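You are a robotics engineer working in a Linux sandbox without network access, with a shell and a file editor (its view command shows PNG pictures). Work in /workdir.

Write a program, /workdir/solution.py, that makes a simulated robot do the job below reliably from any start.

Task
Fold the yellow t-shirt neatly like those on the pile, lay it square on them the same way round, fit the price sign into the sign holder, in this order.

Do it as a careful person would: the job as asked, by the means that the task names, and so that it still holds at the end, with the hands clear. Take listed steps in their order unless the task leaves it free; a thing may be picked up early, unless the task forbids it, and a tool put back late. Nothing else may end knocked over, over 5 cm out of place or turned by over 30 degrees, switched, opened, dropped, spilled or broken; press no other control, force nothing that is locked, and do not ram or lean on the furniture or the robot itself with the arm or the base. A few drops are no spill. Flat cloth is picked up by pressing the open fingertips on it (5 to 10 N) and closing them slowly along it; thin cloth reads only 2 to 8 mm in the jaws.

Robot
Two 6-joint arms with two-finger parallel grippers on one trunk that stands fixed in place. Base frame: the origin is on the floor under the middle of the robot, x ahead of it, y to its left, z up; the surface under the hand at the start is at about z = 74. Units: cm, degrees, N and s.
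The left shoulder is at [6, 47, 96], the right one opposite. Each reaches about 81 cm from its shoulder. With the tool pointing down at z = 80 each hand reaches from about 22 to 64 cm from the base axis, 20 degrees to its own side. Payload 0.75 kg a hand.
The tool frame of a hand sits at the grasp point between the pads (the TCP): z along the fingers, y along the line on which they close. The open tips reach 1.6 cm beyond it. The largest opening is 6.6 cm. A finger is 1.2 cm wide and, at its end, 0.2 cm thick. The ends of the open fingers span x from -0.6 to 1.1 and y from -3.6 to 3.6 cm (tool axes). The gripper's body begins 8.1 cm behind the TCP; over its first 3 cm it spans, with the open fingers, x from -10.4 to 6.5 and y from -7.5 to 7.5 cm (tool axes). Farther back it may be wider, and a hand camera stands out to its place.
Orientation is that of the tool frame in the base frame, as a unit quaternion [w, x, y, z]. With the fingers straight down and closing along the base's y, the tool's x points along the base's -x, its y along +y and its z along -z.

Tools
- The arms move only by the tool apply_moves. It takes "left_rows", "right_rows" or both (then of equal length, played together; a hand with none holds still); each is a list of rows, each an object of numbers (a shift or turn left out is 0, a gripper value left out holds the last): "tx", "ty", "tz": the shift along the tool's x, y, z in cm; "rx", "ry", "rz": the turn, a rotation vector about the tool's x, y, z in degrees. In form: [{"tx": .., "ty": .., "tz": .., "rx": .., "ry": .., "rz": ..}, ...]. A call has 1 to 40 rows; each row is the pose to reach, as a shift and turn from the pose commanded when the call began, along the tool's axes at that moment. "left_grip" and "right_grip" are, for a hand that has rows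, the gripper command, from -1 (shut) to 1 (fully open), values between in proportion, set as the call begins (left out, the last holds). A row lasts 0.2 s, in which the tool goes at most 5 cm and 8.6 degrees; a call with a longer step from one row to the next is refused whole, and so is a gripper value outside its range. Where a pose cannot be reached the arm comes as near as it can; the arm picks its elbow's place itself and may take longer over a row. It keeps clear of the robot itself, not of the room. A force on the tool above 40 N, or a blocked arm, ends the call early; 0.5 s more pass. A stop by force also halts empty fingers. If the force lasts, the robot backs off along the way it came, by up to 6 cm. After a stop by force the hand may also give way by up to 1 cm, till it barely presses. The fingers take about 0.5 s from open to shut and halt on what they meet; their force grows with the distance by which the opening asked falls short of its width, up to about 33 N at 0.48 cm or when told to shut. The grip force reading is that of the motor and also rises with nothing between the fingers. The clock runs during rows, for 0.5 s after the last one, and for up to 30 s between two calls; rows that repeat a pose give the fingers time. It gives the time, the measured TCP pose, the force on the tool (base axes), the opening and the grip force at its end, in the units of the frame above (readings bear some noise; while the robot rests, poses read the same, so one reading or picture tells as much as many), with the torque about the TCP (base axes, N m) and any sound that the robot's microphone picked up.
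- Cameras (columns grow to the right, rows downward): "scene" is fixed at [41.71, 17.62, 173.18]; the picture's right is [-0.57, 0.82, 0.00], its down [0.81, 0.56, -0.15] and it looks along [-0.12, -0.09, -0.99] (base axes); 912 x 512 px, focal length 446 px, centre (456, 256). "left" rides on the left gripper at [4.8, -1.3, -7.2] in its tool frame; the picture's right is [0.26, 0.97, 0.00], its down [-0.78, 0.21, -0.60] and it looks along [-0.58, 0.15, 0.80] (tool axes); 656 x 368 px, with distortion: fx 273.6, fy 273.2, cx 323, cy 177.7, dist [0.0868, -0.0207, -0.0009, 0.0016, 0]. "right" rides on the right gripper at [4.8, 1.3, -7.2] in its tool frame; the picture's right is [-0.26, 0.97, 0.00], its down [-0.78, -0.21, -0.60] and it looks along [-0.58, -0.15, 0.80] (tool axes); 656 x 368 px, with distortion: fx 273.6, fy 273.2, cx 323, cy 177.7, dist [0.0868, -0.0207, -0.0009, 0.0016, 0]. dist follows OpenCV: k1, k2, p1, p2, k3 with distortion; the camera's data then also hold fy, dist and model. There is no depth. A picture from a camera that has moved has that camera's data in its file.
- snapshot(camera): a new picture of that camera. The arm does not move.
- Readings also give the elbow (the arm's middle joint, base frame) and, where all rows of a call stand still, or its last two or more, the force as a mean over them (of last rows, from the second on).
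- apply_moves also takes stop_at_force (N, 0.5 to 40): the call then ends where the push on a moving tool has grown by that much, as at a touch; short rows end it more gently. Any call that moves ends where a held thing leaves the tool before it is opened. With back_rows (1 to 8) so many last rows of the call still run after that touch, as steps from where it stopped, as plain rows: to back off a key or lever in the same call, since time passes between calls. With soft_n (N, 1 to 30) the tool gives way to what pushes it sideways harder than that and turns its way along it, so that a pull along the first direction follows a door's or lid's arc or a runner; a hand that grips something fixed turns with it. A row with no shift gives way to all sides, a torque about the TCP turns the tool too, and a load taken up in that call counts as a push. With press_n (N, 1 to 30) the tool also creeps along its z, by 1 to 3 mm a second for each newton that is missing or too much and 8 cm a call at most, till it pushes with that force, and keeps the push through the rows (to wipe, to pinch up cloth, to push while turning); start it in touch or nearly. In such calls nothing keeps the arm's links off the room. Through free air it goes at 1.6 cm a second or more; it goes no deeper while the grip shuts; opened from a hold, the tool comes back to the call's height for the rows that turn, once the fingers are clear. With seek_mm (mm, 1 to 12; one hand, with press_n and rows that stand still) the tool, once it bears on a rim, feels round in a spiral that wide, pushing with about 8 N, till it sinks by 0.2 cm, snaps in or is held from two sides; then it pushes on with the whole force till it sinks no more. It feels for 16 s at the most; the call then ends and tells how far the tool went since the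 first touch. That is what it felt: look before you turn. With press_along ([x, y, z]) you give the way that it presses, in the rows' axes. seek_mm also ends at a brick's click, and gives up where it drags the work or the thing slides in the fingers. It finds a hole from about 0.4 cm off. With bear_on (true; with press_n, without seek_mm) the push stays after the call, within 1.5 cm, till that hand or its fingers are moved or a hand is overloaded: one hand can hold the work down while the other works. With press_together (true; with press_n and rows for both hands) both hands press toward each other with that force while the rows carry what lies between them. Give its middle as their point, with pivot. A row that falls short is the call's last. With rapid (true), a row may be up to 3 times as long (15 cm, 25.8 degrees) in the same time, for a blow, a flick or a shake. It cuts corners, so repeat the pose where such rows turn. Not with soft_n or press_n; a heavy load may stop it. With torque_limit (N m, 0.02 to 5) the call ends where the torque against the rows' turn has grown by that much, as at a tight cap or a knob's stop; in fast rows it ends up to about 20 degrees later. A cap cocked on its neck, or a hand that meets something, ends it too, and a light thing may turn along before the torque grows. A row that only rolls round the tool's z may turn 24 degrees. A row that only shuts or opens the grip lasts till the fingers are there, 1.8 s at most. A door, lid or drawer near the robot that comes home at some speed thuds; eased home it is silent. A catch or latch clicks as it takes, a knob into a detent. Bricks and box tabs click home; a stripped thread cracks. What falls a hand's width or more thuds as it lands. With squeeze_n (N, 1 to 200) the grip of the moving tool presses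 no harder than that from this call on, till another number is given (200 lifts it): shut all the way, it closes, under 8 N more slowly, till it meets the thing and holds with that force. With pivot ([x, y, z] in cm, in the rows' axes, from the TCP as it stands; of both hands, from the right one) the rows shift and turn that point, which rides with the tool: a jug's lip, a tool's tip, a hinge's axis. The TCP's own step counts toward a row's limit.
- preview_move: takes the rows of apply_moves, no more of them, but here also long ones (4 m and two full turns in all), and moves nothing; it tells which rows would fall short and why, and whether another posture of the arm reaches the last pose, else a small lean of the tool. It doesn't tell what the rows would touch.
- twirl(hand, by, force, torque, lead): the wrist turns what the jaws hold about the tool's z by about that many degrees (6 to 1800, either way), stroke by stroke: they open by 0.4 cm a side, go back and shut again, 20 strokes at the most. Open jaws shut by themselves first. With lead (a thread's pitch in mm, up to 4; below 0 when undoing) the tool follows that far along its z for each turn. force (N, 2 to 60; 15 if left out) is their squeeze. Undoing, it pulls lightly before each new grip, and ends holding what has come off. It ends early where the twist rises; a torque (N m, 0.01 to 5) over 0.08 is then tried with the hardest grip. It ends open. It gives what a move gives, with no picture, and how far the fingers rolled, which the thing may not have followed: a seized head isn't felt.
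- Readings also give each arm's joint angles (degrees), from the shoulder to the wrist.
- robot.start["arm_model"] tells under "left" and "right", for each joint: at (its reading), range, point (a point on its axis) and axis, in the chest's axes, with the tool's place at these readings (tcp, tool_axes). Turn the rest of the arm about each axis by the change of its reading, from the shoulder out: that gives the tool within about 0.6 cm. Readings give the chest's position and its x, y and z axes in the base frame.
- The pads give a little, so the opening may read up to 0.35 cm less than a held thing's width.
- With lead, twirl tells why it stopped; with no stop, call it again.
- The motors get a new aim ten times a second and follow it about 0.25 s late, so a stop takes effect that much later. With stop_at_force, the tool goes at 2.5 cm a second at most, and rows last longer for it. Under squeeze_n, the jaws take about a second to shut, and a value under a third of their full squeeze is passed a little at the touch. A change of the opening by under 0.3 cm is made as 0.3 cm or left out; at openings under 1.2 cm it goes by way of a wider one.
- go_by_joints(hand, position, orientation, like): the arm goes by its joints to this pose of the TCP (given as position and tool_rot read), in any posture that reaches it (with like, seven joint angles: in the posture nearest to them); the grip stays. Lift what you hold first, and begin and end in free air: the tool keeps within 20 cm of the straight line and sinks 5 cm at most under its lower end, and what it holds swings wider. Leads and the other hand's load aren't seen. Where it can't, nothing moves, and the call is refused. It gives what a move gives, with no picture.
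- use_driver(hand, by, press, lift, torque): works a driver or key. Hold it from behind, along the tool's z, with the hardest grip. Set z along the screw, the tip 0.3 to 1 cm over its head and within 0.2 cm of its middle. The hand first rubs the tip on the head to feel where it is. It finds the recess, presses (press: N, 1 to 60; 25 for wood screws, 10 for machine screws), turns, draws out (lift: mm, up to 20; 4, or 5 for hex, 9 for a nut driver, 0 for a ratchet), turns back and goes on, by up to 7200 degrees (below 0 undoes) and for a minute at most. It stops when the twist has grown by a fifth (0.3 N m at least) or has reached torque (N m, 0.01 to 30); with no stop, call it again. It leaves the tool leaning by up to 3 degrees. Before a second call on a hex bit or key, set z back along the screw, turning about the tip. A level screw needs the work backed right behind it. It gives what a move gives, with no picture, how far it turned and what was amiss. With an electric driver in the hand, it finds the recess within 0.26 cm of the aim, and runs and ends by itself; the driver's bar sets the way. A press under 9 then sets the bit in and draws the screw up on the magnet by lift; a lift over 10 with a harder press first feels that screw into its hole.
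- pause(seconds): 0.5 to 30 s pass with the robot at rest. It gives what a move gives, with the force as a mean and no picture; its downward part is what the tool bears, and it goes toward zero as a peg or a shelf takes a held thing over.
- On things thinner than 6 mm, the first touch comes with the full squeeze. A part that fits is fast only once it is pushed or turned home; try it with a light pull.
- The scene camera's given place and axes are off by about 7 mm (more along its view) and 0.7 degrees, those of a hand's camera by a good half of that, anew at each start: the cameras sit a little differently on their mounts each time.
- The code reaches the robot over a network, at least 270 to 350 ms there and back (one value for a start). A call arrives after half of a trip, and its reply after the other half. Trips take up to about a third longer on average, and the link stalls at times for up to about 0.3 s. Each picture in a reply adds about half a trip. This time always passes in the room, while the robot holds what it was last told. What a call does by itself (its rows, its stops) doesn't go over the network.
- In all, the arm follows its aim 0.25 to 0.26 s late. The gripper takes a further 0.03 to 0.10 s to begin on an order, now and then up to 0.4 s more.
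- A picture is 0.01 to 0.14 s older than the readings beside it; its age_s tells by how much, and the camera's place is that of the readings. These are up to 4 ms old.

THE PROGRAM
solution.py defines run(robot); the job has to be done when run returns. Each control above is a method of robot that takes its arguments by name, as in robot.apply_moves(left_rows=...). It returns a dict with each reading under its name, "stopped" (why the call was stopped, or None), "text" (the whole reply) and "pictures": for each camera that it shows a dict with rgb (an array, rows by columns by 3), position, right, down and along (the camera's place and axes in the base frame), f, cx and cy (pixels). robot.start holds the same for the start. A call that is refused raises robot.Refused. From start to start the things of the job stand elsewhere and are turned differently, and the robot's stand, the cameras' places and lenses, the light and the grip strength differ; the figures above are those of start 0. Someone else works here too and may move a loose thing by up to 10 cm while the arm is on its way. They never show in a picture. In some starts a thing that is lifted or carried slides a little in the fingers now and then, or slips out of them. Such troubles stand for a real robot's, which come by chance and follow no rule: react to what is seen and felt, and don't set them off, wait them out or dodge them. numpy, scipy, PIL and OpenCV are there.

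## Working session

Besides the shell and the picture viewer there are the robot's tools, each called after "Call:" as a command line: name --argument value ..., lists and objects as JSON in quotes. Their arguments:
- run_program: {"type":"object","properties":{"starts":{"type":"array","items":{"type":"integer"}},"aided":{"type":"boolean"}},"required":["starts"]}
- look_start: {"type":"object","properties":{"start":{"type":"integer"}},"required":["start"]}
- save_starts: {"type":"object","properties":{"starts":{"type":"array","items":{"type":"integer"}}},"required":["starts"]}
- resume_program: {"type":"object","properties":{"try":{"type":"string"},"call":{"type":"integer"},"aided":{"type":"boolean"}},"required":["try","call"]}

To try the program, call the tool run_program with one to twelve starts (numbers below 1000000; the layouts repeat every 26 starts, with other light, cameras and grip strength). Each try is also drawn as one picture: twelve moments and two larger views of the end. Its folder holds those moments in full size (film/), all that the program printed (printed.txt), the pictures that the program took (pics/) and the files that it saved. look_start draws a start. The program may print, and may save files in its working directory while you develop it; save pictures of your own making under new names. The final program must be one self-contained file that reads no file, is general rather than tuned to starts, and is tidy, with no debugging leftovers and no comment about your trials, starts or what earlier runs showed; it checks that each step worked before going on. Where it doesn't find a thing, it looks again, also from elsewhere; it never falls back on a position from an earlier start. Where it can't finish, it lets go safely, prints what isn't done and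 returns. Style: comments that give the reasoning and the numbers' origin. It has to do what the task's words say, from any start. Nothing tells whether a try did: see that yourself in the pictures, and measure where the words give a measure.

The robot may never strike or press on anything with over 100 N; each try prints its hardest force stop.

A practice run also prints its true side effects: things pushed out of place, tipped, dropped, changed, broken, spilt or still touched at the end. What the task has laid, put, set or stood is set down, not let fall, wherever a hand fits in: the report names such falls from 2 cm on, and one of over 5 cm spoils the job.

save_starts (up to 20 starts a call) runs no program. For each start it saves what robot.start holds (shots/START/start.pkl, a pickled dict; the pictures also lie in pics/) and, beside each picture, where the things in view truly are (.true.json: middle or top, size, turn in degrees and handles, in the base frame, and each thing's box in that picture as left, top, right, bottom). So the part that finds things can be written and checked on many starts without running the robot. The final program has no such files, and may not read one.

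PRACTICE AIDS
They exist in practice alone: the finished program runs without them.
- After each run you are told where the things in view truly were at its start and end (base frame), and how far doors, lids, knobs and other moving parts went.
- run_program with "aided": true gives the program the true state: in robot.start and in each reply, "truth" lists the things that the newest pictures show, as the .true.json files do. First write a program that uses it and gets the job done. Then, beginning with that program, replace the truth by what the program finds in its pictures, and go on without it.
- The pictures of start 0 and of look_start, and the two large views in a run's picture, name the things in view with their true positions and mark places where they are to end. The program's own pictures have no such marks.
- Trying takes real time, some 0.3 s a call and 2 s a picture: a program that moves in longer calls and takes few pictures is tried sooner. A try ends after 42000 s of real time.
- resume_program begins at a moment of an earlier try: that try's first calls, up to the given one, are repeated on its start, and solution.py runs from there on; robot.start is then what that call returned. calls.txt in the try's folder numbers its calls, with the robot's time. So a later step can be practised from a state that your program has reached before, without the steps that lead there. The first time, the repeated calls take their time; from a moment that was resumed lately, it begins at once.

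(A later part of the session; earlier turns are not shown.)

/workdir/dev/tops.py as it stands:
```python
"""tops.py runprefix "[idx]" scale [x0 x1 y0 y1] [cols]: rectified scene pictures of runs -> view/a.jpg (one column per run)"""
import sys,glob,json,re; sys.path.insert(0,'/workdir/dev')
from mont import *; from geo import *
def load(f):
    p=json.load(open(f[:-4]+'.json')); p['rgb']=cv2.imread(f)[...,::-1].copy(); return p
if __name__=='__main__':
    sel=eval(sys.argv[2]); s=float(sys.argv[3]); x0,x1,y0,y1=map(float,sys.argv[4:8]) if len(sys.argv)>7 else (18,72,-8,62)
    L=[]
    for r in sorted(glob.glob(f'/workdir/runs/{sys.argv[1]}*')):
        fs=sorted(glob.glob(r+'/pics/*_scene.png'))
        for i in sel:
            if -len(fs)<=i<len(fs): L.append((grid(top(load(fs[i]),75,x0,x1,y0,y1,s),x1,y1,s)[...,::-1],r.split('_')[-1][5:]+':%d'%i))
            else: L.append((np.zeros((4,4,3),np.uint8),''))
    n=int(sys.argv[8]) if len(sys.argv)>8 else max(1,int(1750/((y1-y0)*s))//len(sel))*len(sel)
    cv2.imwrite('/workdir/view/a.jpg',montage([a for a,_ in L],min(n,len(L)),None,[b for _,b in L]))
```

```bash
cd /workdir; cat src/p4.py
```

```text
# ---------------------------------------------------------------- planning

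# The shirt is doubled across first. Both long folds then come from one move: it hangs from its
# right crease and is laid on the pile with a turn of direction at the left crease.
HALF = 21.8                     # from the hem to the cross fold, half the shirt's length
SEAM = 13.8                     # from the middle to the pinches at the side seams
SLEEVE = 22.3                   # from the middle to the pinches at the sleeves' ends
CREASE = 9.3                    # from the middle to the long folds, half the pile's width
NEAR_PINCH, FAR_PINCH = 2.5, 17.3   # from the cross fold to the pinches on the right crease
TRAIL = 27.0                    # the doubled shirt is laid over this way, so that it trails flat


def other(hand):
    return HANDS[1 - HANDS.index(hand)]


def offsets(heading, aheads, lefts):
    """Offsets in a thing's frame as an array that can be added to many origins at once."""
    points = [way(heading) * ahead + way(heading + 90) * left for ahead in aheads for left in lefts]
    return np.reshape(points, (len(points), -1, 3))


def rotated(points, headings):
    return way(headings) * points[..., :1] + way(headings + 90) * points[..., 1:2]


def combinations(*ranges):
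    return np.stack(np.meshgrid(*ranges, indexing="ij"), -1).reshape(-1, len(ranges)).astype(float)


def follow(pile, contacts, shifts, inertia):
    """The pile's origins and headings at five stages, as a point of it is moved by each shift.

    Moved off its middle it swings round; inertia (cm2) tells how little, as measured.
    """
    headings, stages = np.full(len(shifts), pile.heading), []
    for share in np.linspace(0.2, 1, 5):
        levers = rotated(contacts, headings)
        headings = headings + np.degrees(np.cross(levers, shifts / 5)[:, 2] / (inertia + np.sum(levers ** 2, 1)))
        stages.append((pile.to_base(contacts) + shifts * share - rotated(contacts, headings), headings))
    return stages


class Stroke(NamedTuple):
    """A straight move of one hand that takes the pile along, to that place."""
    hand: str
    start: np.ndarray
    shift: np.ndarray
    heading: float
    pile: Place


class Room:
    """The table and what stands on it: tells where the shirt can be laid and pinched."""
    GRID = np.stack(np.meshgrid(np.arange(20.0, 72), np.arange(-25.0, 52), 0.0, indexing="ij"), -1).reshape(-1, 3)

    def __init__(self, view, holder, sign, pile):
        self.holder, self.sign, self.pile = holder, sign, pile
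        table = table_top(view)
        self.edge = Chart.POINTS[table][:, 0].min()
        self.unseen = ~view.sees(Chart.POINTS + UP * TABLE)
        self.off_table = ~table & ~self.unseen
        cloth = ndimage.binary_dilation(ndimage.binary_fill_holes(Chart.of(view, "cloth", TABLE) > 0.5), iterations=8)
        clutter = table & ~cloth & (Chart.of(view, "table", TABLE) < 0.3) & (self.to_pile(Chart.POINTS) > 2)
        clutter &= (self.to_holder(Chart.POINTS) > 3) & (self.to_sign(Chart.POINTS) > 4)
        clutter = ndimage.binary_opening(clutter, iterations=5)
        self.gaps = ndimage.distance_transform_edt(~clutter) * Chart.STEP if clutter.any() else np.full(table.shape, 99.0)

    def with_things(self, **places):
        room = copy.copy(self)
        vars(room).update(places)
        return room

    def to_pile(self, points):
        return self.pile.outside(points, PILE_LONG, PILE_WIDE)

    def to_holder(self, points):
        return self.holder.outside(points, HOLDER_LONG, HOLDER_WIDE)

    def to_sign(self, points):
        return np.linalg.norm((points - self.sign.origin)[..., :2], axis=-1) - SIGN_WIDE / 2

    def to_clutter(self, points):
        return Chart.read(self.gaps, points)

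    def height(self, points, margin=0.0):
        """The top of whatever is at these points, or within the margin of them."""
        return np.select([self.to_clutter(points) <= margin, self.to_sign(points) < margin,
                          self.to_pile(points) < margin, self.to_holder(points) < margin],
                         [TABLE + 10, TABLE + SIGN_HIGH, PILE_TOP, HOLDER_TOP], TABLE)

    def pinch_room(self, hand, points):
        """The room to spare (cm) for a pinch at these points; below 0 there is none."""
        surface = np.where(self.to_pile(points) < 0, PILE_TOP, TABLE)
        out = distance(hand, points)
        back = (SHOULDER[hand] - points) * vec(1, 1, 0) / out[..., None]
        best = -9.0
        for tilt in (0, 20, 30, 40, 47):
            sin, cos = np.sin(np.radians(tilt)), np.cos(np.radians(tilt))
            z = surface + TIP * cos + 0.5 * sin
            spare = reach(z, tilt) + TIP * sin - out - 1.3
            for behind in (8.1, 11.1):            # the gripper's body, 6.5 cm deep, must clear things
                under = points + back * ((behind + TIP) * sin + 6.5 * cos)
                spare = np.where(z + behind * cos - 6.5 * sin < self.height(under, 2.5) + 1, -9, spare)
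            best = np.maximum(best, spare)
        return np.minimum.reduce([best, np.abs(self.to_pile(points)) - 3.5, self.to_holder(points) - 4.5,
                                  self.to_sign(points) - 8, self.to_clutter(points) - 6,
                                  points[..., 0] - self.edge - 3, out - 24])

    def heap_place(self):
        """Where the heap's right sleeve should be pinched, with the heap to the left of it."""
        body = self.GRID + offsets(0, (-7, 7), (7, 14, 21))
        spare = np.minimum.reduce([self.pinch_room("right", self.GRID), self.pinch_room("left", self.GRID + way(80) * 21),
                                   self.to_pile(self.GRID) - 3.5, self.to_pile(body).min(0),
                                   self.to_holder(body).min(0), body[..., 0].min(0) - self.edge])
        cost = np.linalg.norm(self.GRID - vec(self.edge + 12, 14, 0), axis=1) - 5 * np.minimum(spare, 3)
        return self.GRID[(cost + 30 * Chart.read(self.unseen, body).mean(0)).argmin()]

    def flat_place(self):
        """The cost of the best place for the spread shirt, and that place: the middle of its hem."""
        right_room = np.minimum(self.pinch_room("right", self.GRID), self.to_pile(self.GRID) - 3.5)
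        seams, right_room, options = self.GRID[right_room > -2], right_room[right_room > -2], []
        for heading in range(-75, 21, 5):
            u, v = way(heading), way(heading + 90)
            hem = seams + v * SEAM - u * HALF
            body = hem + offsets(heading, (0, 7, 14, 22), (-16, -8, 0, 8, 16))
            overhang = self.edge - body[..., 0].min(0)
            spare = np.minimum.reduce([
                right_room, self.pinch_room("left", seams + 2 * SEAM * v), self.to_pile(body).min(0) - 1,
                self.to_holder(body).min(0) - 1, 8 - overhang, body[..., 0].min(0) - 22,
                self.to_clutter(hem + offsets(heading, (0, 16, 32), (-20, 0, 20))).min(0) - 2,
                self.to_sign(hem + offsets(heading, (22, 31), (-SLEEVE, -10, 0))).min(0) - 8,
                reach(108) - 1 - distance("right", hem - 3 * u - SLEEVE * v),
                reach(82) - distance("left", hem + 30 * u + SLEEVE * v)])
            cost = (-3 * np.minimum(spare, 2.5) - 10 * np.minimum(spare, 0) + 0.5 * np.maximum(overhang, 0)
                    + 6 * Chart.read(self.unseen, body).mean(0) + abs(heading) / 30)
            options.append((cost.min(), heading, Place(hem[cost.argmin()], heading)))
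        return min(options)[::2]

    def doubled_place(self, far):
        """Likewise for the doubled shirt, the middle of its fold, if that hand takes the shoulder."""
        near_room = self.pinch_room(other(far), self.GRID)
        nears, near_room, options = self.GRID[near_room > 0], near_room[near_room > 0], []
        for heading in range(-85, 46, 5):
            u, v = way(heading), way(heading + 90)
            fold = nears + v * CREASE - u * NEAR_PINCH
            shoulder = fold - v * CREASE + u * FAR_PINCH
            body = fold + np.vstack([offsets(heading, (0, 22), (-15, -8, 0, 8, 15)),
                                     offsets(heading, (7, 14), (-22, -15, -8, 0, 8, 15, 22))])
            swept = np.vstack([body, fold + offsets(heading, (TRAIL + 2,), (-20, -10, 0, 10, 20))])
            spares = [near_room, self.pinch_room(far, shoulder), self.to_sign(swept).min(0) - 4,
                      self.to_clutter(swept).min(0) - 2]
            for hand, side in zip(HANDS, (1, -1)):
                seam = fold + v * SEAM * side + u
                spares += [reach(self.height(seam, 3) + 5) - distance(hand, seam), distance(hand, seam) - 20,
                           reach(98) - distance(hand, seam + u * TRAIL), seam[:, 0] - self.edge + 1,
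                           self.to_sign(seam) - 10]
            spare = np.minimum.reduce(spares)
            cost = (-3 * np.minimum(spare, 2) - 10 * np.minimum(spare, 0) + 8 * (self.to_pile(body) < 0).mean(0)
                    + 2 * (self.to_holder(body).min(0) < 2) + 12 * (body[..., 0] < self.edge).mean(0)
                    + 6 * Chart.read(self.unseen, body).mean(0) + abs(heading - self.pile.heading) / 40
                    + 1.5 * (self.to_pile(shoulder) < 0) + 3 * (self.to_pile(nears) < 0))
            options.append((cost.min(), heading, Place(fold[cost.argmin()], heading)))
        return min(options)[::2]

    @staticmethod
    def lay_cost(origins, headings, far):
        """How ill the hands would reach a pile at these places, that hand at the collar's end."""
        spares = []
        for hand, along in ((far, FAR_PINCH), (other(far), NEAR_PINCH)):
            for left, longest in ((-CREASE, reach(83, 55)), (11, reach(97.5)), (-5, reach(116))):
                spares.append(longest - distance(hand, origins + rotated(vec(along - PILE_LONG / 2, left), headings)))
        # An arm that comes along the crease is in the other hand's way.
        crossing = np.abs(bearing(far, origins + rotated(vec(6, -CREASE), headings)) - headings)
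        spare = np.minimum.reduce(spares)
        return (np.maximum(1.5 - spare, 0) + 6 * np.maximum(-spare, 0)
                + np.maximum((25 if far == "right" else 38) - crossing, 0) ** 2 / 25)

    def keeps_clear(self, stages):
        """Whether the pile passes these stages without meeting anything or leaving the table."""
        def gaps(origins, headings):
            rim = origins + np.vstack([offsets(headings, np.linspace(-11.4, 11.4, 9), (-9.4, 9.4)),
                                       offsets(headings, (-11.4, 11.4), np.linspace(-7, 7, 7))])
            return np.minimum.reduce([self.to_holder(rim), self.to_sign(rim) - 2, self.to_clutter(rim) - 1]).min(0)

        least = min(0.6, gaps(self.pile.origin, self.pile.heading)[0])
        origins, headings = stages[-1]
        on_table = ~Chart.read(self.off_table, origins + offsets(headings, (-8, 8), (-6, 6))).any(0)
        return on_table & np.all([gaps(*stage) >= least for stage in stages], 0)

    def push_home(self, home):
        """The push on a side of the pile that brings it nearest to its home, or None."""
        sides = np.vstack([combinations([-11.2], np.arange(-7, 7.1, 1.75), [0]),
                           combinations(np.arange(-9, 9.1, 1.5), [9.2], [-90]),
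                           combinations(np.arange(-9, 9.1, 1.5), [-9.2], [90])])
        side, slants, lengths = combinations(range(len(sides)), range(-30, 31, 10), range(2, 15, 2)).T
        contacts, inward = sides[side.astype(int)] * vec(1, 1, 0), self.pile.heading + sides[side.astype(int), 2]
        starts, shifts = self.pile.to_base(contacts), way(inward + slants) * lengths[:, None]
        stages = follow(self.pile, contacts, shifts, 60)
        origins, headings = stages[-1]
        misses = np.hypot(np.linalg.norm(origins - home.origin, axis=1), wrap(headings - home.heading) / 6)
        free, options = self.keeps_clear(stages), []
        for hand in HANDS:
            # The gripper's body clears the packet if it points at the side to within 35 degrees.
            tool = inward + np.clip(wrap(bearing(hand, starts) - inward), -35, 35)
            behind = starts - way(tool) * vec(3, 7, 12)[:, None, None]
            good = free & (distance(hand, starts + shifts - 15 * way(tool)) < 57.5) & (np.abs(wrap(tool - bearing(hand, starts))) < 45)
            good &= (self.to_holder(behind[0]) > 2) & (self.to_sign(behind).min(0) > 6) & (self.to_clutter(behind).min(0) > 7)
            cost = np.where(good, misses + np.abs(slants) / 30, np.inf)
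            k = cost.argmin()
            options.append((cost[k], Stroke(hand, starts[k], shifts[k], tool[k], Place(origins[k], headings[k]))))
        cost, stroke = min(options, key=lambda option: option[0])
        return stroke if cost < np.hypot(*home.gap(self.pile) / vec(1, 6)) - 0.5 else None

    def return_cost(self, home):
        """Grows with the number of pushes that take the pile home from here."""
        room = self
        for count in range(4):
            if home.near(room.pile, *MAY_STAY):
                return 1.5 * count
            stroke = room.push_home(home)
            if stroke is None:
                break
            room = room.with_things(pile=stroke.pile)
        return 30

    def plan(self, home):
        """The cost of the best plan, its hand for the collar's end, and its drag of the pile or None."""
        table = combinations(range(-6, 7, 3), (-5, -2.5, 0, 2.5, 5), [0], np.arange(-15, 5, 1.5), np.arange(-15, 25, 1.5), [0])
        contacts, shifts = table[:, :3], table[:, 3:]
        stages, starts = follow(self.pile, contacts, shifts, 144), self.pile.to_base(contacts)
        origins, headings = stages[-1]
        outs = np.array([np.maximum(distance(hand, starts), distance(hand, starts + shifts)) for hand in HANDS])
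        away = np.maximum(np.linalg.norm(origins - home.origin, axis=1) / MAY_STAY[0], np.abs(wrap(headings - home.heading)) / MAY_STAY[1])
        effort = (2 + 0.2 * np.linalg.norm(shifts, axis=1) + 0.15 * np.linalg.norm(contacts, axis=1) + 1.5 * (away > 0.85)
                  + 2 * np.maximum(outs.min(0) - 72, 0) + 99 * ~self.keeps_clear(stages))
        plans = []
        for far in HANDS:
            options = [(self.lay_cost(self.pile.origin, self.pile.heading, far), None)]
            costs = effort + self.lay_cost(origins, headings, far)
            for _ in range(4):
                k = costs.argmin()
                hand = HANDS[outs[:, k].argmin()]
                options.append((costs[k], Stroke(hand, starts[k], shifts[k], bearing(hand, starts[k]), Place(origins[k], headings[k]))))
                costs[np.linalg.norm(origins - origins[k], axis=1) < 3.5] = np.inf
            plans += [(cost, far, stroke) for cost, stroke in options]
        rated = []
        for cost, far, stroke in sorted(plans, key=lambda plan: plan[0])[:7]:
            room = self.with_things(pile=stroke.pile) if stroke else self
            rated.append((cost + room.flat_place()[0] + room.doubled_place(far)[0] + room.return_cost(home), far, stroke))
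        return min(rated, key=lambda plan: plan[0])

    def sign_aside(self):
        """A place for the sign that is out of the way: at the table's edge, to the holder's right."""
        return Place(vec(self.edge + 4.5, self.holder.origin[1] - 12, 0), self.holder.heading)
```

```bash
cd /workdir; cat src/p5.py src/dev.py dev/e19.py
```

```text
# ---------------------------------------------------------------- the job

SIDES = {"left": 1, "right": -1}
TRAILING = 0.9                  # the soft arms end short by that much when they push or drag
HELD = 0.08                     # cloth in the jaws reads 0.2 cm or more, empty jaws 0.03 at most


class Job:
    def __init__(self, robot):
        self.robot, self.arms = robot, Arms(robot)
        self.camera_error = ()
        self.room = self.home = self.last_view = None

    # ------------------------------------------------------------ looking

    def picture(self, camera):
        return self.robot.snapshot(camera=camera)["pictures"][camera]

    def scene(self):
        return View(self.picture("scene"), *self.camera_error)

    def hand_view(self, hand):
        picture = self.picture(hand)
        (read, read_turn), (true, true_turn) = self.arms.reading(hand), self.arms.pose(hand)
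        turn, lens = true_turn * read_turn.inv(), np.array(picture["position"]) - read
        return View(picture, true + turn.apply(lens) - read - lens, turn)

    def views(self, *spots):
        """The scene with the hands out of it; then, if more is asked for, each spot from a hand."""
        self.arms.park()
        self.last_view = self.scene()
        yield self.last_view
        for spot in spots:
            hand = min(HANDS, key=lambda hand: distance(hand, spot))
            # The camera sees past the fingers best some 20 cm ahead of a hand held this high.
            out = way(bearing(hand, spot)) * max(distance(hand, spot) - 20, 24)
            self.arms.go(hand, radial(hand, at(SHOULDER[hand] + out, 112), 10), jaws=6.6, hold=2)
            view = self.hand_view(hand)
            self.arms.park()
            yield view

    def search(self, finder, *spots):
        return next((found for found in map(finder, self.views(*spots)) if found is not None), None)

    def find(self, what, finder, *spots):
        found = self.search(finder, *spots)
        if found is None:
            raise Trouble(f"the {what} is not to be seen")
        return found

    def disturbed(self):
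        """Whether there now is cloth where the last look showed bare table: someone has moved it."""
        bare = ndimage.binary_erosion(Chart.of(self.last_view, "table", TABLE) > 0.5, iterations=3)
        view = self.scene()
        # The darkest sides of the arms may take on any hue.
        area = np.sum(bare & (Chart.of(view, "cloth", TABLE) > 0.5) & (Chart.of(view, "light", TABLE) > -0.5)) * Chart.STEP ** 2
        log('DISTURBED', area)  #DEV
        return area > 12

    def calibrate(self):
        """Show the shut fingertips to the scene camera, to make arms and camera agree."""
        arms, picture = self.arms, self.picture("scene")
        empty, sightings = View(picture), []
        # Wrists bent down and up by turns, which tells the forearm's error from the waist's.
        for count, (z, dx, dy, least) in enumerate([(104, 8, 10, 30), (104, -4, 10, 30), (94, -4, 10, 85), (94, 8, 10, 85),
                                                    (98, 2, 14, 85), (108, 2, 7, 60)]):
            if count >= 4 and all(sum(seen[0] == hand for seen in sightings) >= 3 for hand in HANDS):
                break
            axis = empty.axes[2]
            middle = np.clip(empty.position + axis * (z - empty.position[2]) / axis[2], (36, -6, z), (46, 12, z))
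            poses = {}
            for hand, side in SIDES.items():
                point = middle + vec(dx, dy * side, 0)
                # Seen from less than 60 degrees off its length, the gripper hides its fingertips.
                tilts = [tilt for tilt in range(least, 90, 5)
                         if aim(bearing(hand, point), tilt).apply(UP) @ unit(point - empty.position) < 0.5]
                poses[hand] = radial(hand, point, min(tilts, default=90))
            arms.move({hand: [pose] for hand, pose in poses.items()}, dict.fromkeys(HANDS, 0), hold=2)
            view = self.scene()
            for hand in HANDS:
                point, turn = arms.reading(hand)
                tip = point + TIP * turn.apply(UP)
                offset = fingertip_offset(view, empty, tip, turn.apply(UP))
                if offset is not None:
                    sightings.append((hand, (point, turn), view.project(tip + offset)))
        self.camera_error, errors = fit_errors(picture, sightings)
        log('CAL', len(sightings), self.camera_error[0], self.camera_error[1].as_rotvec(degrees=True), *errors.values())  #DEV
        for hand in HANDS:
            arms.set_errors(hand, errors[hand])

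    def survey(self):
        """Find the holder, the sign and the pile, and map the table."""
        ahead = [vec(x, y, 0) for x in (40, 60) for y in (-15, 15)]
        holder = self.find("sign holder", find_holder, *ahead)
        sign, _ = self.find("sign", lambda view: find_sign(view, holder), holder(-10), holder(-10, -12), holder(10))
        self.home = self.find("pile", find_pile, *ahead[::-1])
        self.room = Room(self.last_view, holder, sign, self.home)
        log('SURVEY', holder, sign, self.home, 'edge', self.room.edge)  #DEV

    def check_things(self):
        """Note where pile and sign are in the last view, in case someone has moved them."""
        room, view = self.room, self.last_view
        sign, pile = find_sign(view, room.holder), find_pile(view, room.pile)
        if sign:
            room.sign = sign[0]
        if pile and not pile.near(room.pile, 1.5, 8):
            log('PILE MOVED', room.pile, pile)  #DEV
            self.home = Place(self.home.origin + pile.origin - room.pile.origin,
                              self.home.heading + pile.heading - room.pile.heading)
            room.pile = pile

    def hover(self, points):
        """Bring the hands over these points. False if things were moved since the last look."""
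        self.arms.move({hand: [radial(hand, at(point, 93))] for hand, point in points.items()})
        return not self.disturbed()

    def look_again(self):
        next(self.views())
        self.check_things()

    # ------------------------------------------------------------ the pile

    def drag(self, hand, start, shift, jaws):
        """Press the open fingertips on something and draw it along by friction."""
        arms, end = self.arms, start + shift + TRAILING * unit(shift)
        heading = bearing(hand, (start + end) / 2)
        pose = touching(start, heading, max(level(hand, point, heading + 90, 10)[1] for point in (start, end)))
        arms.touch_down({hand: pose}, jaws)
        arms.play({hand: [arms.aimed[hand]] * 6}, **arms.pressing(hand, 8))
        arms.go(hand, (arms.aimed[hand][0] + end - start, pose[1]), step=1, hold=1, **arms.pressing(hand, 8))
        arms.lift([hand], 8)

    def bring_pile(self):
        """Draw the pile to where both hands reach it. Gives the hand for the collar's end."""
        room = self.room
        for _ in range(5):
            cost, far, stroke = room.plan(self.home)
            log('PLAN', cost, far, stroke)  #DEV
            if stroke is None:
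                return far
            if self.hover({stroke.hand: stroke.start}):
                self.drag(stroke.hand, at(stroke.start, PILE_TOP), stroke.shift, 6.6)
                room.pile = self.find("pile", lambda view: find_pile(view, stroke.pile), stroke.pile.origin)
                log('PILE want', stroke.pile, 'got', room.pile, room.lay_cost(room.pile.origin, room.pile.heading, far))  #DEV
                if room.lay_cost(room.pile.origin, room.pile.heading, far) < 2.5:
                    return far
            else:
                self.look_again()
        raise Trouble("the pile does not come within reach")

    def return_pile(self):
        """Push the pile home by its lowest shirt; pressing on top would only shift the new one."""
        arms, room = self.arms, self.room
        for _ in range(6):
            stroke = None if self.home.near(room.pile, *MAY_STAY) else room.push_home(self.home)
            if stroke is None:
                break
            log('PUSH', stroke)  #DEV
            hand, along = stroke.hand, unit(stroke.shift)
            length = np.linalg.norm(stroke.shift) + TRAILING
            points = [at(stroke.start + along * s, TABLE + 1.3) for s in (*np.linspace(-3.5, length, 5), length - 2.5)]
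            poses = [touching(point, *level(hand, point, stroke.heading + 90, 25)) for point in points]
            if not self.hover({hand: points[0]}):
                room.pile = self.find("pile", lambda view: find_pile(view, room.pile, STACK_LOOK), room.pile.origin)
                continue
            arms.go(hand, leaned(hand, poses[0][0] + UP * 9, poses[0][1]), jaws=0)
            arms.settle(hand, poses[0], tries=1, step=2)
            sag = at(vec(0, 0), arms.aimed[hand][0][2] - poses[0][0][2])
            arms.go(hand, *[(point + sag, turn) for point, turn in poses[1:]], step=1)
            arms.lift([hand], 10)
            room.pile = self.find("pile", lambda view: find_pile(view, stroke.pile, STACK_LOOK), stroke.pile.origin)
            log('PILE want', stroke.pile, 'got', room.pile, 'home', self.home)  #DEV
        if not self.home.near(room.pile, 4.5, 28):
            raise Trouble("the pile is not back in its place")

    # ------------------------------------------------------------ the shirt

    def find_shirt(self):
        """The points that the loose shirt covers, from a view that shows all of it."""
        def whole(view):
            cloth = loose_cloth(view, self.room.pile)
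            return cloth if cloth is not None and whole_in_view(view, cloth) else None

        self.look_again()
        part = loose_cloth(self.last_view, self.room.pile)
        if part is not None and whole_in_view(self.last_view, part):
            return part
        spots = [] if part is None else [part.mean(0)]
        return self.find("shirt", whole, *spots, vec(52, 35, 0), vec(42, 22, 0), vec(60, 20, 0))

    def slide_heap(self, middle, spots, goal):
        """Slide the heap by its top till the right sleeve's spot is at the goal, the other left of it."""
        arms = self.arms
        turn = Rot.from_euler("z", wrap(80 - heading_of(spots["left"] - spots["right"])), degrees=True)
        point, lean = radial("left", at(middle, TABLE + 3))
        arms.go("left", (point + UP * 6, lean), (point, lean), jaws=6.6, step=3)
        arms.set_jaws({"left": 1.4})
        end = leaned("left", at(goal + turn.apply(middle - spots["right"]), TABLE + 3.5), turn * aim(bearing("left", point)))
        for _ in range(3):                        # the loose folds give, which the robot reports as a loss
            if arms.go("left", end, step=3):
                break
        arms.set_jaws({"left": 4.3})
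        arms.lift(["left"], 14)

    def place_heap(self, pile):
        """Get the heap clear of a pile at that place, and both sleeves' ends within reach. Gives these."""
        for count in range(5):
            cloth = self.find_shirt()
            room, (right, left) = self.room.with_things(pile=pile), sleeve_ends(cloth)
            spots = {"right": right + 1.5 * unit(left - right), "left": left + 2.2 * unit(right - left)}
            spare, goal = min(room.pinch_room(hand, spot) for hand, spot in spots.items()), room.heap_place()
            log('HEAP', len(cloth) / 16, cloth.mean(0), *spots.values(), spare, room.to_pile(cloth).min(), goal)  #DEV
            if (spare > -0.5 * count and room.to_pile(cloth).min() > -count) or np.linalg.norm(spots["right"] - goal) < 1.5:
                return spots
            if self.hover({"left": cloth.mean(0)}):
                self.slide_heap(cloth.mean(0), spots, goal)
        raise Trouble("the shirt's sleeves do not come within reach")

    def pinch(self, spots, closings, jaws, least=None):
        """Press the open fingertips on the cloth and shut them along it. Gives the hands' headings."""
        arms, headings, missed = self.arms, {}, dict(spots)
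        for _ in range(3):
            poses = {}
            for hand, spot in missed.items():
                spot = at(spot, self.room.height(spot) + 0.3)
                headings[hand], tilt = level(hand, spot, closings[hand], (least or {}).get(hand, 0))
                poses[hand] = touching(spot, headings[hand], tilt)
            arms.touch_down(poses, jaws)
            for hand in poses:
                arms.play({hand: [arms.aimed[hand]] * 5}, **arms.pressing(hand, 6))
                arms.set_jaws({hand: 0}, **arms.pressing(hand, 6))
            missed = {hand: spot + 1.2 * unit(spots[other(hand)] - spot)
                      for hand, spot in missed.items() if arms.opening(hand) < HELD}
            if not missed:
                return headings
        raise Trouble("the fingers get no hold of the cloth")

    def check_hold(self):
        if any(self.arms.opening(hand) < HELD for hand in HANDS):
            raise Trouble("the shirt slipped from the fingers")

    def carry(self, routes, **options):
        """Move both hands with the cloth. The jaws are told anew, as they stay slack after a pinch."""
        self.arms.move(routes, dict.fromkeys(HANDS, 0), **options)
        self.check_hold()

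    def release(self, jaws):
        self.arms.set_jaws(dict.fromkeys(HANDS, jaws))
        self.arms.lift(HANDS, 9, step=3)

    def spread(self):
        """Hang the shirt by its sleeves' ends, shake it out and lay it down face up."""
        arms, room = self.arms, self.room
        for _ in range(4):
            spots = self.place_heap(room.pile)
            if self.hover(spots):
                break
        across = heading_of(spots["left"] - spots["right"]) + 90
        self.pinch(spots, dict.fromkeys(HANDS, across), 4)
        # Hung slantwise at first, the shirt sheds what is draped over the line between the hands.
        self.carry({"right": [radial("right", vec(42, 8, z), 15) for z in (84, 92, 99)],
                    "left": [radial("left", vec(44, 22, 110), 20), radial("left", vec(43, 19, 125), 50),
                             radial("left", vec(42, 16, 139), 84)]}, hold=2)
        arms.play({hand: [leaned(hand, point + vec(dx, 0, 0), turn) for dx in (4, 6, 2, -3, -6, -2, 3, 6, 2, 0, 0, 0)]
                   for hand, (point, turn) in arms.aimed.items()}, rapid=True)
        self.check_hold()
        _, hem = room.flat_place()
        log('FLAT PLAN', hem)  #DEV

        def pose(hand, along, z):
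            point = hem(along, SLEEVE * SIDES[hand])
            return carrying(hand, at(point, max(z, room.height(point, 3) + 4)), 15)

        self.carry({"right": [radial("right", vec(40, 4, 108), 15), pose("right", 0, 115)],
                    "left": [radial("left", vec(50, 33, 132), 66), pose("left", 0, 115)]}, hold=3)
        # The hem, 33 cm under the hands, lands first; then they go ahead as fast as they sink.
        path = [(-3, 108), (-2, 106.5), (5, 103), (26, 83), (29, 80)]
        self.carry({hand: [pose(hand, *step) for step in path] for hand in HANDS}, step=3)
        self.release(4)
        return hem

    def double(self, hem, far):
        """Lift the shirt by its side seams, halfway up, and lay it down doubled."""
        room = self.room
        for _ in range(4):
            hem = self.search(lambda view: find_flat(view, hem), hem(12))
            if hem is None:
                raise Trouble("the shirt does not lie spread out")
            self.check_things()
            spots = {hand: hem(HALF, SEAM * side) for hand, side in SIDES.items()}
            if self.hover(spots):
                break
        headings = self.pinch(spots, dict.fromkeys(HANDS, hem.heading), 3.5)
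        _, fold = room.doubled_place(far)
        log('DOUBLED PLAN', fold)  #DEV

        def routes(place, *path):
            twists = {"left": headings["left"] + place.heading - hem.heading, "right": None}
            return {hand: [carrying(hand, place(along, SEAM * side, z), 15 * (hand == "right"), twists[hand])
                           for along, z in path] for hand, side in SIDES.items()}

        near = room.height(np.array([fold(2, SEAM), fold(2, -SEAM)]), 3).max()
        beyond = room.height(np.array([fold(20, left) for left in (-9, 0, 9)])).mean()
        self.carry(routes(hem, (HALF + 3, 88), (HALF + 6, 105)), step=3.5)
        self.carry(routes(fold, (TRAIL, beyond + 28)), step=3.5, hold=3)
        # The fold drops 2 cm behind the fingers.
        self.carry(routes(fold, (TRAIL, beyond + 23), (4, near + 5), (2, near + 3.5)), step=2.5)
        self.release(3.5)
        return fold

    def lay(self, fold, far):
        """Hang the doubled shirt from its right crease and lay it on the pile in a Z."""
        room, near = self.room, other(far)
        for _ in range(4):
            found = self.search(lambda view: find_doubled(view, fold), fold(11))
            if found is None:
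                raise Trouble("the shirt does not lie neatly doubled")
            fold, neck = found
            self.check_things()
            spots = {near: fold(NEAR_PINCH, -CREASE), far: neck(FAR_PINCH - NECK, -CREASE)}
            if self.hover(spots):
                break
        pile, line = room.pile, spots[far] - spots[near]
        # Each hand grips the way round that leaves it untwisted over the pile.
        self.pinch(spots, {hand: fold.heading + bearing(hand, pile.origin) + 90 - pile.heading for hand in HANDS}, 4, {near: 30})

        def routes(place, *path):
            # The near hand lies flat, which keeps its body out of the other's way.
            return {near: [carrying(near, place(0, left, z), 60) for left, z in path],
                    far: [carrying(far, place(np.linalg.norm(line), left, z), 15) for left, z in path]}

        start = Place(spots[near], heading_of(line))
        self.carry(routes(start, (1, 86), (5, 100), (2, 116)), step=3.5)
        goal = Place(pile(-np.linalg.norm(line) / 2 - 1), pile.heading)
        self.carry(routes(goal, (-5, 116)), step=3, hold=4)
        self.scene()  #DEV
        # The left sleeve and flap go down leftward, the front back over them, the right flap under it.
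        self.carry(routes(goal, (-5.5, PILE_TOP + 34), (-1, PILE_TOP + 30), (11.3, PILE_TOP + 19), (-7, PILE_TOP + 5.5),
                          (-9.5, PILE_TOP + 4)), step=2.5, hold=1)
        self.release(2.5)

import time, pickle, sys
_F=open('log.txt','w'); _T0=time.time(); _N=[0]
def log(*a): print(*[np.round(x,2) if isinstance(x,(np.ndarray,float)) else x for x in a],file=_F,flush=True)
Place.__repr__=lambda s:'(%.1f %.1f h%.1f)'%(s.origin[0],s.origin[1],s.heading)
def _note(s,hands):
    L=s.reply; f=sys._getframe(1)
    while isinstance(f.f_locals.get('self'),Arms) and f.f_code.co_name not in('park',): f=f.f_back
    extra=[l[:150] for l in L['text'].split('\n') if l and not l.startswith(('clock','left_','right_','chest','stops so far')) and 'joints allow' not in l]
    log(f"[{_N[0]} {f.f_code.co_name} t={L['clock']} w={time.time()-_T0:.0f}]",' | '.join(f"{h[0]} {np.round(L[h+'_position'],1)} e{np.round(s.lag(h),1)} F{np.round(L[h+'_ft_force']).astype(int)} o{L[h+'_opening']} g{L[h+'_grip_force']} q{np.round(L[h+'_joint angles'][3:]).astype(int)}" for h in hands),extra or '')
Arms.note=_note
_play=Arms.play
def play(self,rows,*a,**k):
    for h,p in rows.items():
        m=min(posture(h,*q)[0] for q in p)
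        if m<0: log('   REACH',_N[0]+1,h,round(m,1))
    return _play(self,rows,*a,**k)
Arms.play=play
TRUTH={}
class Spy:
    def __init__(s,r): s.r=r; s.start=r.start; s.Refused=r.Refused; s.keep(r.start); s.saved=[]; s.last=r.start
    def keep(s,res):
        T={}
        for t in res.get('truth') or []: T.setdefault(t['name'],[]).append(t)
        TRUTH.update(T); return T
    def __getattr__(s,k):
        def f(**a):
            res=getattr(s.r,k)(**a); _N[0]+=1
            if 'left_position' in res: s.last=res
            if k=='snapshot':
                T=s.keep(res); s.saved.append({'n':_N[0],'camera':a['camera'],'truth':T,**{q:v for q,v in s.last.items() if q not in('pictures','truth','text')}}); pickle.dump(s.saved,open('snaps.pkl','wb'))
                log('  snap',_N[0],a['camera'],*([('own',t['own_corners'],t['neck'],t['top_z']) for t in T.get('yellow t-shirt',[])] if a['camera']=='scene' else [(t['centre'],t['yaw'],t['tilt']) for t in T.get('price sign',[])]),*[(t['centre'][:2],t['yaw']+90) for t in T.get('folded yellow t-shirt',[])])
            return res
        return f
def run(robot):
    try: main(Spy(robot))
    except Exception as e:
        import traceback; log(traceback.format_exc()); print('EXC',repr(e)[:200])
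def state(j,tag,P=None):
    j.arms.park(); v=j.scene(); t=TRUTH['yellow t-shirt'][0]; log('STATE',tag,t)
    if P: log('   REL',P.to_own(np.array(t['own_corners']+[t['neck']]+t['corners']))[:,:2].ravel())
    return v
def main(robot):
    j=Job(robot); j.arms.park(); j.calibrate(); j.survey(); room=j.room
    _,far,stroke=room.plan(j.home)
    if stroke: j.place_heap(stroke.pile)
    far=j.bring_pile()
    hem=j.spread(); fold=j.double(hem,far); j.lay(fold,far)
    v=state(j,'laid',room.pile); log('STACK',room.pile,find_pile(v,room.pile,STACK_LOOK))
    j.return_pile(); log('END',room.pile,j.home)
```

```bash
cd /workdir; cat dev/e11.py; cat dev/clr2.py; cat dev/tag.py; cat dev/pt4.py; cat dev/mock.py
```

```text
def pinch(b,spots,width=4.0,above=7,force=6):
    """spots: hand -> (point on the surface, closing heading)"""
    W={}; hd={}
    for h,(p,closing) in spots.items():
        R,hd[h]=level(h,p,closing,margin=1.,z=p[2]); t=R.apply([0,0,1.]); q=p-1.6*t+UP*0.5*np.hypot(*t[:2])
        W[h]=[(q+UP*k,leaned(h,q+UP*k,R,.6)) for k in (above,2.4,.7)]
    b.move({h:w[:2] for h,w in W.items()},{h:grip(width) for h in W},tag='over')
    e={h:b.pose(h)[0]-b.cmd[h][0] for h in W}
    b.move({h:[(w[2][0]-e[h]*A(1,1,0)-UP*.4,w[2][1])] for h,w in W.items()},step=.8,tag='down')
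    for h in W:
        kw=dict(press_n=force,press_along=[float(x) for x in b.cmd[h][1].inv().apply(-UP)])
        b.path({h:[b.cmd[h]]*5},tag='press',**kw)
        b.path({h:[b.cmd[h]]},{h:-1},tag='shut',**kw)
    b.holding(W)
    return hd
def spread(b,room):
    hx,hy=room.holder[:2]
    t=b.shirt(); o=np.array(t['own_corners']); c=np.array(t['centre'])
    e=room.ease('right',GRID); k=(np.linalg.norm(GRID-A(hx+3,min(hy+24,16),0),axis=1)+100*(room.to_pile(GRID)<0)-5*np.minimum(e,2.5)).argmin(); T=GRID[k][:2]; a=ang(o[2]-c); b.log('T',T,e[k])
    p=v3(c,77); _,R=held('left',p)
    b.move({'right':[(A(26,-22,105),aim(50,15))],'left':[(p+UP*14,leaned('left',p+UP*14,R))]})
    b.go('left',(p,R),tag='in'); b.jaws({'left':1.4})
    q=v3(T-11.0*hdir(-100)[:2],77.5); RT=Rot.from_euler('z',-100-a,degrees=True)*aim(bearing('left',p),0)
    b.go('left',(q,RT),tag='slide'); b.jaws({'left':4.3})
    t=b.park(['left'],14); o=np.array(t['own_corners']); c=np.array(t['centre'])
    pr=o[2][:2]-unit((o[2]-c)[:2])*0.8; d=unit((o[3]-c)[:2]); pl=o[3][:2]+d*0.2
    b.move({'right':[held('right',v3(pr,92))],'left':[held('left',v3(pl,92))]})
    pinch(b,{'right':(v3(pr,74.2),bearing('right',pr)+90),'left':(v3(pl,74.2),ang(d)+90)})
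    hd={'left':None,'right':None}; S=22.3
    b.move({'right':[held('right',A(42,8,z),lo=15) for z in (84,92,99)],'left':[held('left',A(44,22,110),lo=20),held('left',A(43,19,125),lo=50),held('left',A(42,16,139),lo=84)]},hold=2,tag='hang'); b.holding()
    b.path({h:[(b.cmd[h][0]+A(dx,0,0),leaned(h,b.cmd[h][0]+A(dx,0,0),b.cmd[h][1])) for dx in (4,6,2,-3,-6,-2,3,6,2,0,0,0)] for h in SH},tag='shake',rapid=True)
    _,H,U,m=plan_flat(room); u=hdir(U); l=hdir(U+90); b.log('flat',H,U,m)
    def at(s,z): return H+u*s-l*S+UP*max(z,83),H+u*s+l*S+UP*z
    b.move({'right':[held('right',A(40,4,108),lo=15),held('right',at(2,116)[0],lo=15)],'left':[held('left',A(50,33,132),lo=66),held('left',at(2,115)[1],lo=20)]},hold=3,tag='level'); b.holding()
    P=[at(s,z) for s,z in [(0,109),(0,107.5),(6,104),(26,84),(29,81)]]
    b.carry({'right':[p[0] for p in P],'left':[p[1] for p in P]},hd,lo={'right':15},step=3,tag='layfwd'); b.holding()
    b.jaws({h:4 for h in SH})
    return b.park(),U
def double(b,room,t,far,side):
    o=np.array(t['own_corners']); o[:,2]=0; l=unit(o[0]-o[1]); u=A(l[1],-l[0],0); w=np.linalg.norm(o[0]-o[1]); b.log('hem',w,ang(u))
    if w<27: raise Exception('hem short')
    Q=(o[0]+o[1])/2+u*20.3+UP*74.2; S=13.8; P={'right':Q-l*S,'left':Q+l*S}
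    b.move({h:[held(h,v3(P[h],90))] for h in SH})
    hd=pinch(b,{h:(P[h],ang(u)) for h in SH},3.5); a0=ang(u)
    _,F,U,m=plan_double(room,far,side); u=hdir(U); l=hdir(U+90); b.log('double',F,U,m)
    def go(P,**kw):
        b.move({'right':[held('right',v3(c-hdir(k+90)*S,z),lo=15) for c,k,z in P],'left':[held('left',v3(c+hdir(k+90)*S,z),hd['left']+k-a0) for c,k,z in P]},**kw)
    z0=float(room.height(np.stack([F+l*S,F-l*S]),3).max()); z1=float(room.height(np.stack([F+u*20+l*j for j in(-9,0,9)])).mean())
    go([(Q+hdir(a0)*3,a0,88),(Q+hdir(a0)*6,a0,105)],step=3.5,tag='up')
    go([(F+u*22,U,z1+28)],step=3.5,hold=3,tag='over'); b.holding(); b.snap(); b.shirt()
    go([(F+u*22,U,z1+23.5),(F+u*2,U,z0+5.5),(F,U,z0+4)],step=2.5,tag='layback')
    F=v3((b.pose('left')[0]+b.pose('right')[0])/2,0)
    b.jaws({h:3.5 for h in SH})
    return b.park(),F,U
def place(b,room,t,F,U,far,side):
    near='left' if far=='right' else 'right'; n=v3(t['neck'],0); u=hdir(U); l=hdir(U+90); b.log('neck',(n-F)@u,(n-F)@l,'hem',[np.round([(v3(c,0)-F)@u,(v3(c,0)-F)@l],1) for c in t['own_corners']])
    P={near:F+l*side*CREASE+u*1.5,far:F+u*ALONG+l*((n-F)@l+side*CREASE)}
    P={h:v3(p,float(room.height(p))+.4) for h,p in P.items()}
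    b.move({h:[held(h,v3(P[h],92))] for h in SH})
    pinch(b,{h:(P[h],U+bearing(h,room.pile)+90-room.pu) for h in SH},4)
    span=np.linalg.norm((P[far]-P[near])[:2]); u1=hdir(room.pu); l1=hdir(room.pu+90)*side; N=room.pile-u1*9.7; B=v3(P[near],0)
    def pose(h,p,k):
        hd=bearing(h,p); s=1 if h=='right' else -1
        if h==far and s*wrap(hd-k)<40:
            for d in (40,35,30,25,20):
                q=held(h,p,k+s*d,lo=15)
                if s*wrap(hd-k)<d and posture(h,*q)[0]>.5 and 0: return q
        return held(h,p,lo=15)
    def go(W,**kw): return b.move({near:[pose(near,v3(c,z),k) for c,k,z in W],far:[pose(far,v3(c+hdir(k)*span,z),k) for c,k,z in W]},**kw)
    a0=ang(P[far]-P[near]); a=room.pu
    go([(B-l*side*1,a0,86),(B-l*side*5,a0,100),(B-l*side*2,(a0+a)/2,117)],step=3.5,tag='up'); b.holding()
    go([(N+l1*5,a,117)],step=3,hold=4,tag='over'); b.holding(); b.snap(); b.shirt()
    go([(N+l1*5.5,a,PILE+34.5),(N+l1*1,a,PILE+30.5),(N-l1*10.5,a,PILE+19.5)],step=2.5,tag='lay1'); b.snap(); b.shirt()
    go([(N+l1*7,a,PILE+5),(N+l1*9.5,a,PILE+4)],step=2.5,tag='lay2')
    b.jaws({h:2.5 for h in SH}); b.park()
def main(b):
    pile=max(b.thing('folded yellow t-shirt'),key=lambda t:t['centre'][2])
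    room=Room(b.thing('sign holder')[0]['top'],b.thing('price sign')[0]['centre'],pile['centre'],pile['yaw']+90)
    far,side=min((('left',-1),('right',-1),('right',1)),key=lambda k:room.short(*k)+(k[1]>0)*2); b.log(far,side,room.short(far,side))
    t,U=spread(b,room); t,F,U=double(b,room,t,far,side); place(b,room,t,F,U,far,side)
from v4 import *; exec(open('/workdir/src/p4.py').read())
def balls(q): return np.array([(0,0,.8,q[0]),(0,0,-2,q[1]),(0,0,-5,q[2])]+[(0,y,-q[3],q[4]) for y in np.linspace(-q[5],q[5],5)]+[(-q[6],y,-q[7],q[8]) for y in(-1,1)]+[(-5,0,-11,q[9]),(q[10],0,-q[11],q[12])]+[(0,0,-z,q[13]) for z in(13,16,19,22)])
BS=[balls([.8,1.5,2.2,9.5,2,5.5,8.2,8.5,2.5,2,4.5,9,2,3.]),balls([0.8,1.2,2.1,8.4,1.5,5.1,8.4,11.,1.2,1.9,4.2,9.,1.7,4.9])]
def gap(a,b):
    return min((np.linalg.norm((a[0]+a[1].apply(B[:,:3]))[:,None]-(b[0]+b[1].apply(B[:,:3])),axis=-1)-B[:,3][:,None]-B[:,3]).min() for B in BS)
if __name__=='__main__':
  for far,P,sp in [('left',Place(vec(55.6,6.3,0),2),15.7),('left',Place(vec(58,7,0),-3),14.8),('right',Place(vec(56,-4,0),7),14.8),('right',Place(vec(58,-4,0),2),14.8),('right',Place(vec(56,-4,0),14),14.8),('right',Place(vec(56,-4,0),22),14.8),('right',Place(vec(58,-10,0),-23),14.8)]:
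    print(far,P.origin,P.heading,'cross',round(abs(bearing(far,P(6,-9.3))-P.heading)))
    for nt,ft in [(15,15),(45,15),(60,15),(70,15),(60,45),(60,60)]:
        out=[]
        for left,z in [(-5,117),(-1,108.7),(10.5,97.7),(2,90),(-9.5,83.3)]:
            a=carrying(other(far),P(-8.9,left,z),nt); b=carrying(far,P(-8.9+sp,left,z),ft); out.append(gap(a,b))
        print('  ',nt,ft,np.round(out,1),'tilts',[round(np.degrees(np.arccos(-x[1].apply(UP)[2]))) for x in (a,b)])
"""tag.py run "starts" "PATTERN@k;PATTERN@k+d" scale x0 x1 y0 y1 [cols] [z]: scene picture last taken before the k-th line matching PATTERN (d pictures later)"""
import sys,glob,re; sys.path.insert(0,'/workdir/dev')
from tops import *
run=sys.argv[1]; s=float(sys.argv[4]); x0,x1,y0,y1=map(float,sys.argv[5:9]); L=[]; specs=sys.argv[3].split(';'); z=float(sys.argv[10]) if len(sys.argv)>10 else 75
for n in sys.argv[2].split():
    d=f'/workdir/runs/{run}_start{n}'; fs=sorted(glob.glob(d+'/pics/*_scene.png')); lines=open(d+'/log.txt').read().split('\n')
    cnt=np.cumsum([bool(re.match(r'  snap \d+ scene',l)) for l in lines]); off=len(fs)-1-cnt[-1]
    for sp in specs:
        pat,k=sp.split('@'); k,_,dd=k.partition(':'); hits=[i for i,l in enumerate(lines) if re.search(pat,l)] if pat else [len(lines)-1]
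        try: i=cnt[hits[int(k)]]+off+int(dd or 0); L.append((grid(top(load(fs[i]),z,x0,x1,y0,y1,s),x1,y1,s)[...,::-1],n+':'+fs[i][-13:-10]))
        except IndexError: L.append((np.zeros((4,4,3),np.uint8),''))
cv2.imwrite('/workdir/view/a.jpg',montage([a for a,_ in L],int(sys.argv[9]) if len(sys.argv)>9 else len(specs),None,[b for _,b in L]))
from pt2 import *
for n in eval(sys.argv[1]):
    t=time.time(); r=room(n); H=r.pile
    c,far,s=r.plan(H); r2=r.with_things(sign=r.sign_aside()); c2,far2,s2=r2.plan(H); print('%5.1f %5.1f'%(c,c2),end=' ')
    if c2<c-4: c,far,s,r=c2,far2,s2,r2; print('S',end='')
    else: print(' ',end='')
    g=s.pile if s else H; q=r.with_things(pile=g); f=q.flat_place(); d=q.doubled_place(far)
    print('%2d %s %-5s -> %s %s L%.1f R%.1f| F %5.1f %s | D %5.1f %s | T %s a%2.0f %.0fs'%(n,H,far,g,s and (s.hand[0],*H.to_own(s.start)[:2].round().tolist()),Room.lay_cost(g.origin,g.heading,far),q.return_cost(H),*f,*d,q.heap_place()[:2],abs(bearing(far,g(6,-9.3))-g.heading),time.time()-t),flush=True)
"""kinematic dry run of solution.py: catches code errors and over-long rows"""
import sys,os,json,pickle,runpy,copy,numpy as np
from scipy.spatial.transform import Rotation as Rot
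class Refused(Exception): pass
class Mock:
    Refused=Refused
    def __init__(s,n):
        s.start=pickle.load(open(f'/workdir/shots/{n}/start.pkl','rb')); T={}
        for c in ('scene','left','right'):
            for t in json.load(open(f'/workdir/shots/{n}/pics/000_{c}.true.json'))['things']: T[(t['name'],str(t.get('centre')))]=t
        import glob; sys.path.insert(0,'/workdir/dev'); from tops import load
        for d in sorted(glob.glob(f'/workdir/runs/0[2-9][0-9]_start{n}')):
            F=sorted(glob.glob(d+'/pics/*_scene.png'))
            if int(d.split('/')[-1][:3]) in (23,24,25,26) and len(F)>1: s.start['pictures']['scene']=load(F[1])
        s.start['truth']=list(T.values()); s.st={k:v for k,v in s.start.items() if k not in('pictures','arm_model')}; s.st['text']=''
    def apply_moves(s,**k):
        st=s.st=dict(s.st); f=3 if k.get('rapid') else 1; L=set()
        for h in('left','right'):
            if h+'_rows' not in k: continue
            rows=k[h+'_rows']; assert 1<=len(rows)<=40; L.add(len(rows))
            q=st[h+'_tool_rot']; R=Rot.from_quat([*q[1:],q[0]]); t0=np.zeros(3); r0=Rot.identity()
            for r in rows:
                t=np.array([r.get(a,0) for a in('tx','ty','tz')]); rr=Rot.from_rotvec([r.get(a,0) for a in('rx','ry','rz')],degrees=True)
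                assert np.linalg.norm(t-t0)<=5*f+1e-3,('step',h,t-t0); assert np.degrees((r0.inv()*rr).magnitude())<=8.6*f+1e-3,('turn',h,np.degrees((r0.inv()*rr).magnitude()))
                t0,r0=t,rr
            st[h+'_position']=np.round(np.array(st[h+'_position'])+R.apply(t0),2).tolist(); q=(R*r0).as_quat(); st[h+'_tool_rot']=[q[3],*q[:3]]
            if h+'_grip' in k: assert -1<=k[h+'_grip']<=1; st[h+'_opening']=round(max(.75,(k[h+'_grip']+1)*3.3),2)
        assert len(L)==1; st['clock']=round(st['clock']+L.pop()*.2+.9,1)
        return dict(st,pictures={})
    def snapshot(s,camera): return dict(s.st,pictures={camera:s.start['pictures'][camera]})
    def go_by_joints(s,hand,position,orientation,like):
        s.st=dict(s.st); s.st[hand+'_position']=position; s.st[hand+'_tool_rot']=orientation; return dict(s.st,pictures={})
    def pause(s,seconds): return dict(s.st,pictures={})
def patch(G):
    Job,Place,fp=G['Job'],G['Place'],G['find_pile']
    G['find_flat']=lambda v,g:g; G['find_doubled']=lambda v,g:(g,Place(g(G['NECK']),g.heading))
    G['find_pile']=lambda v,near=None,look=None: near or fp(v)
    sh,fs=Job.slide_heap,Job.find_shirt
    def slide(s,m,sp,goal):
        cloth=s.find_shirt(); sh(s,m,sp,goal); r,l=sp['right'],sp['left']; s.fake=goal+Rot.from_euler('z',-100-G['heading_of'](r-l),degrees=True).apply(cloth-r)
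    def find(s):
        if hasattr(s,'fake'): s.look_again(); return s.fake
        s.look_again(); return G['loose_cloth'](s.last_view,s.home)
    Job.slide_heap,Job.find_shirt=slide,find; Job.calibrate=lambda s:None; Job.disturbed=lambda s:False
if __name__=='__main__':
    os.makedirs('/tmp/mock',exist_ok=True); os.chdir('/tmp/mock')
    for n in sys.argv[1:]:
        m=Mock(int(n)); G={}; exec(compile(open('/workdir/solution.py').read(),'solution.py','exec'),G); patch(G); G['run'](m)
        print(n,'ok',m.st['clock'],[l.strip() for l in open('log.txt') if 'REACH' in l or 'Error' in l] if os.path.exists('log.txt') else '')
```

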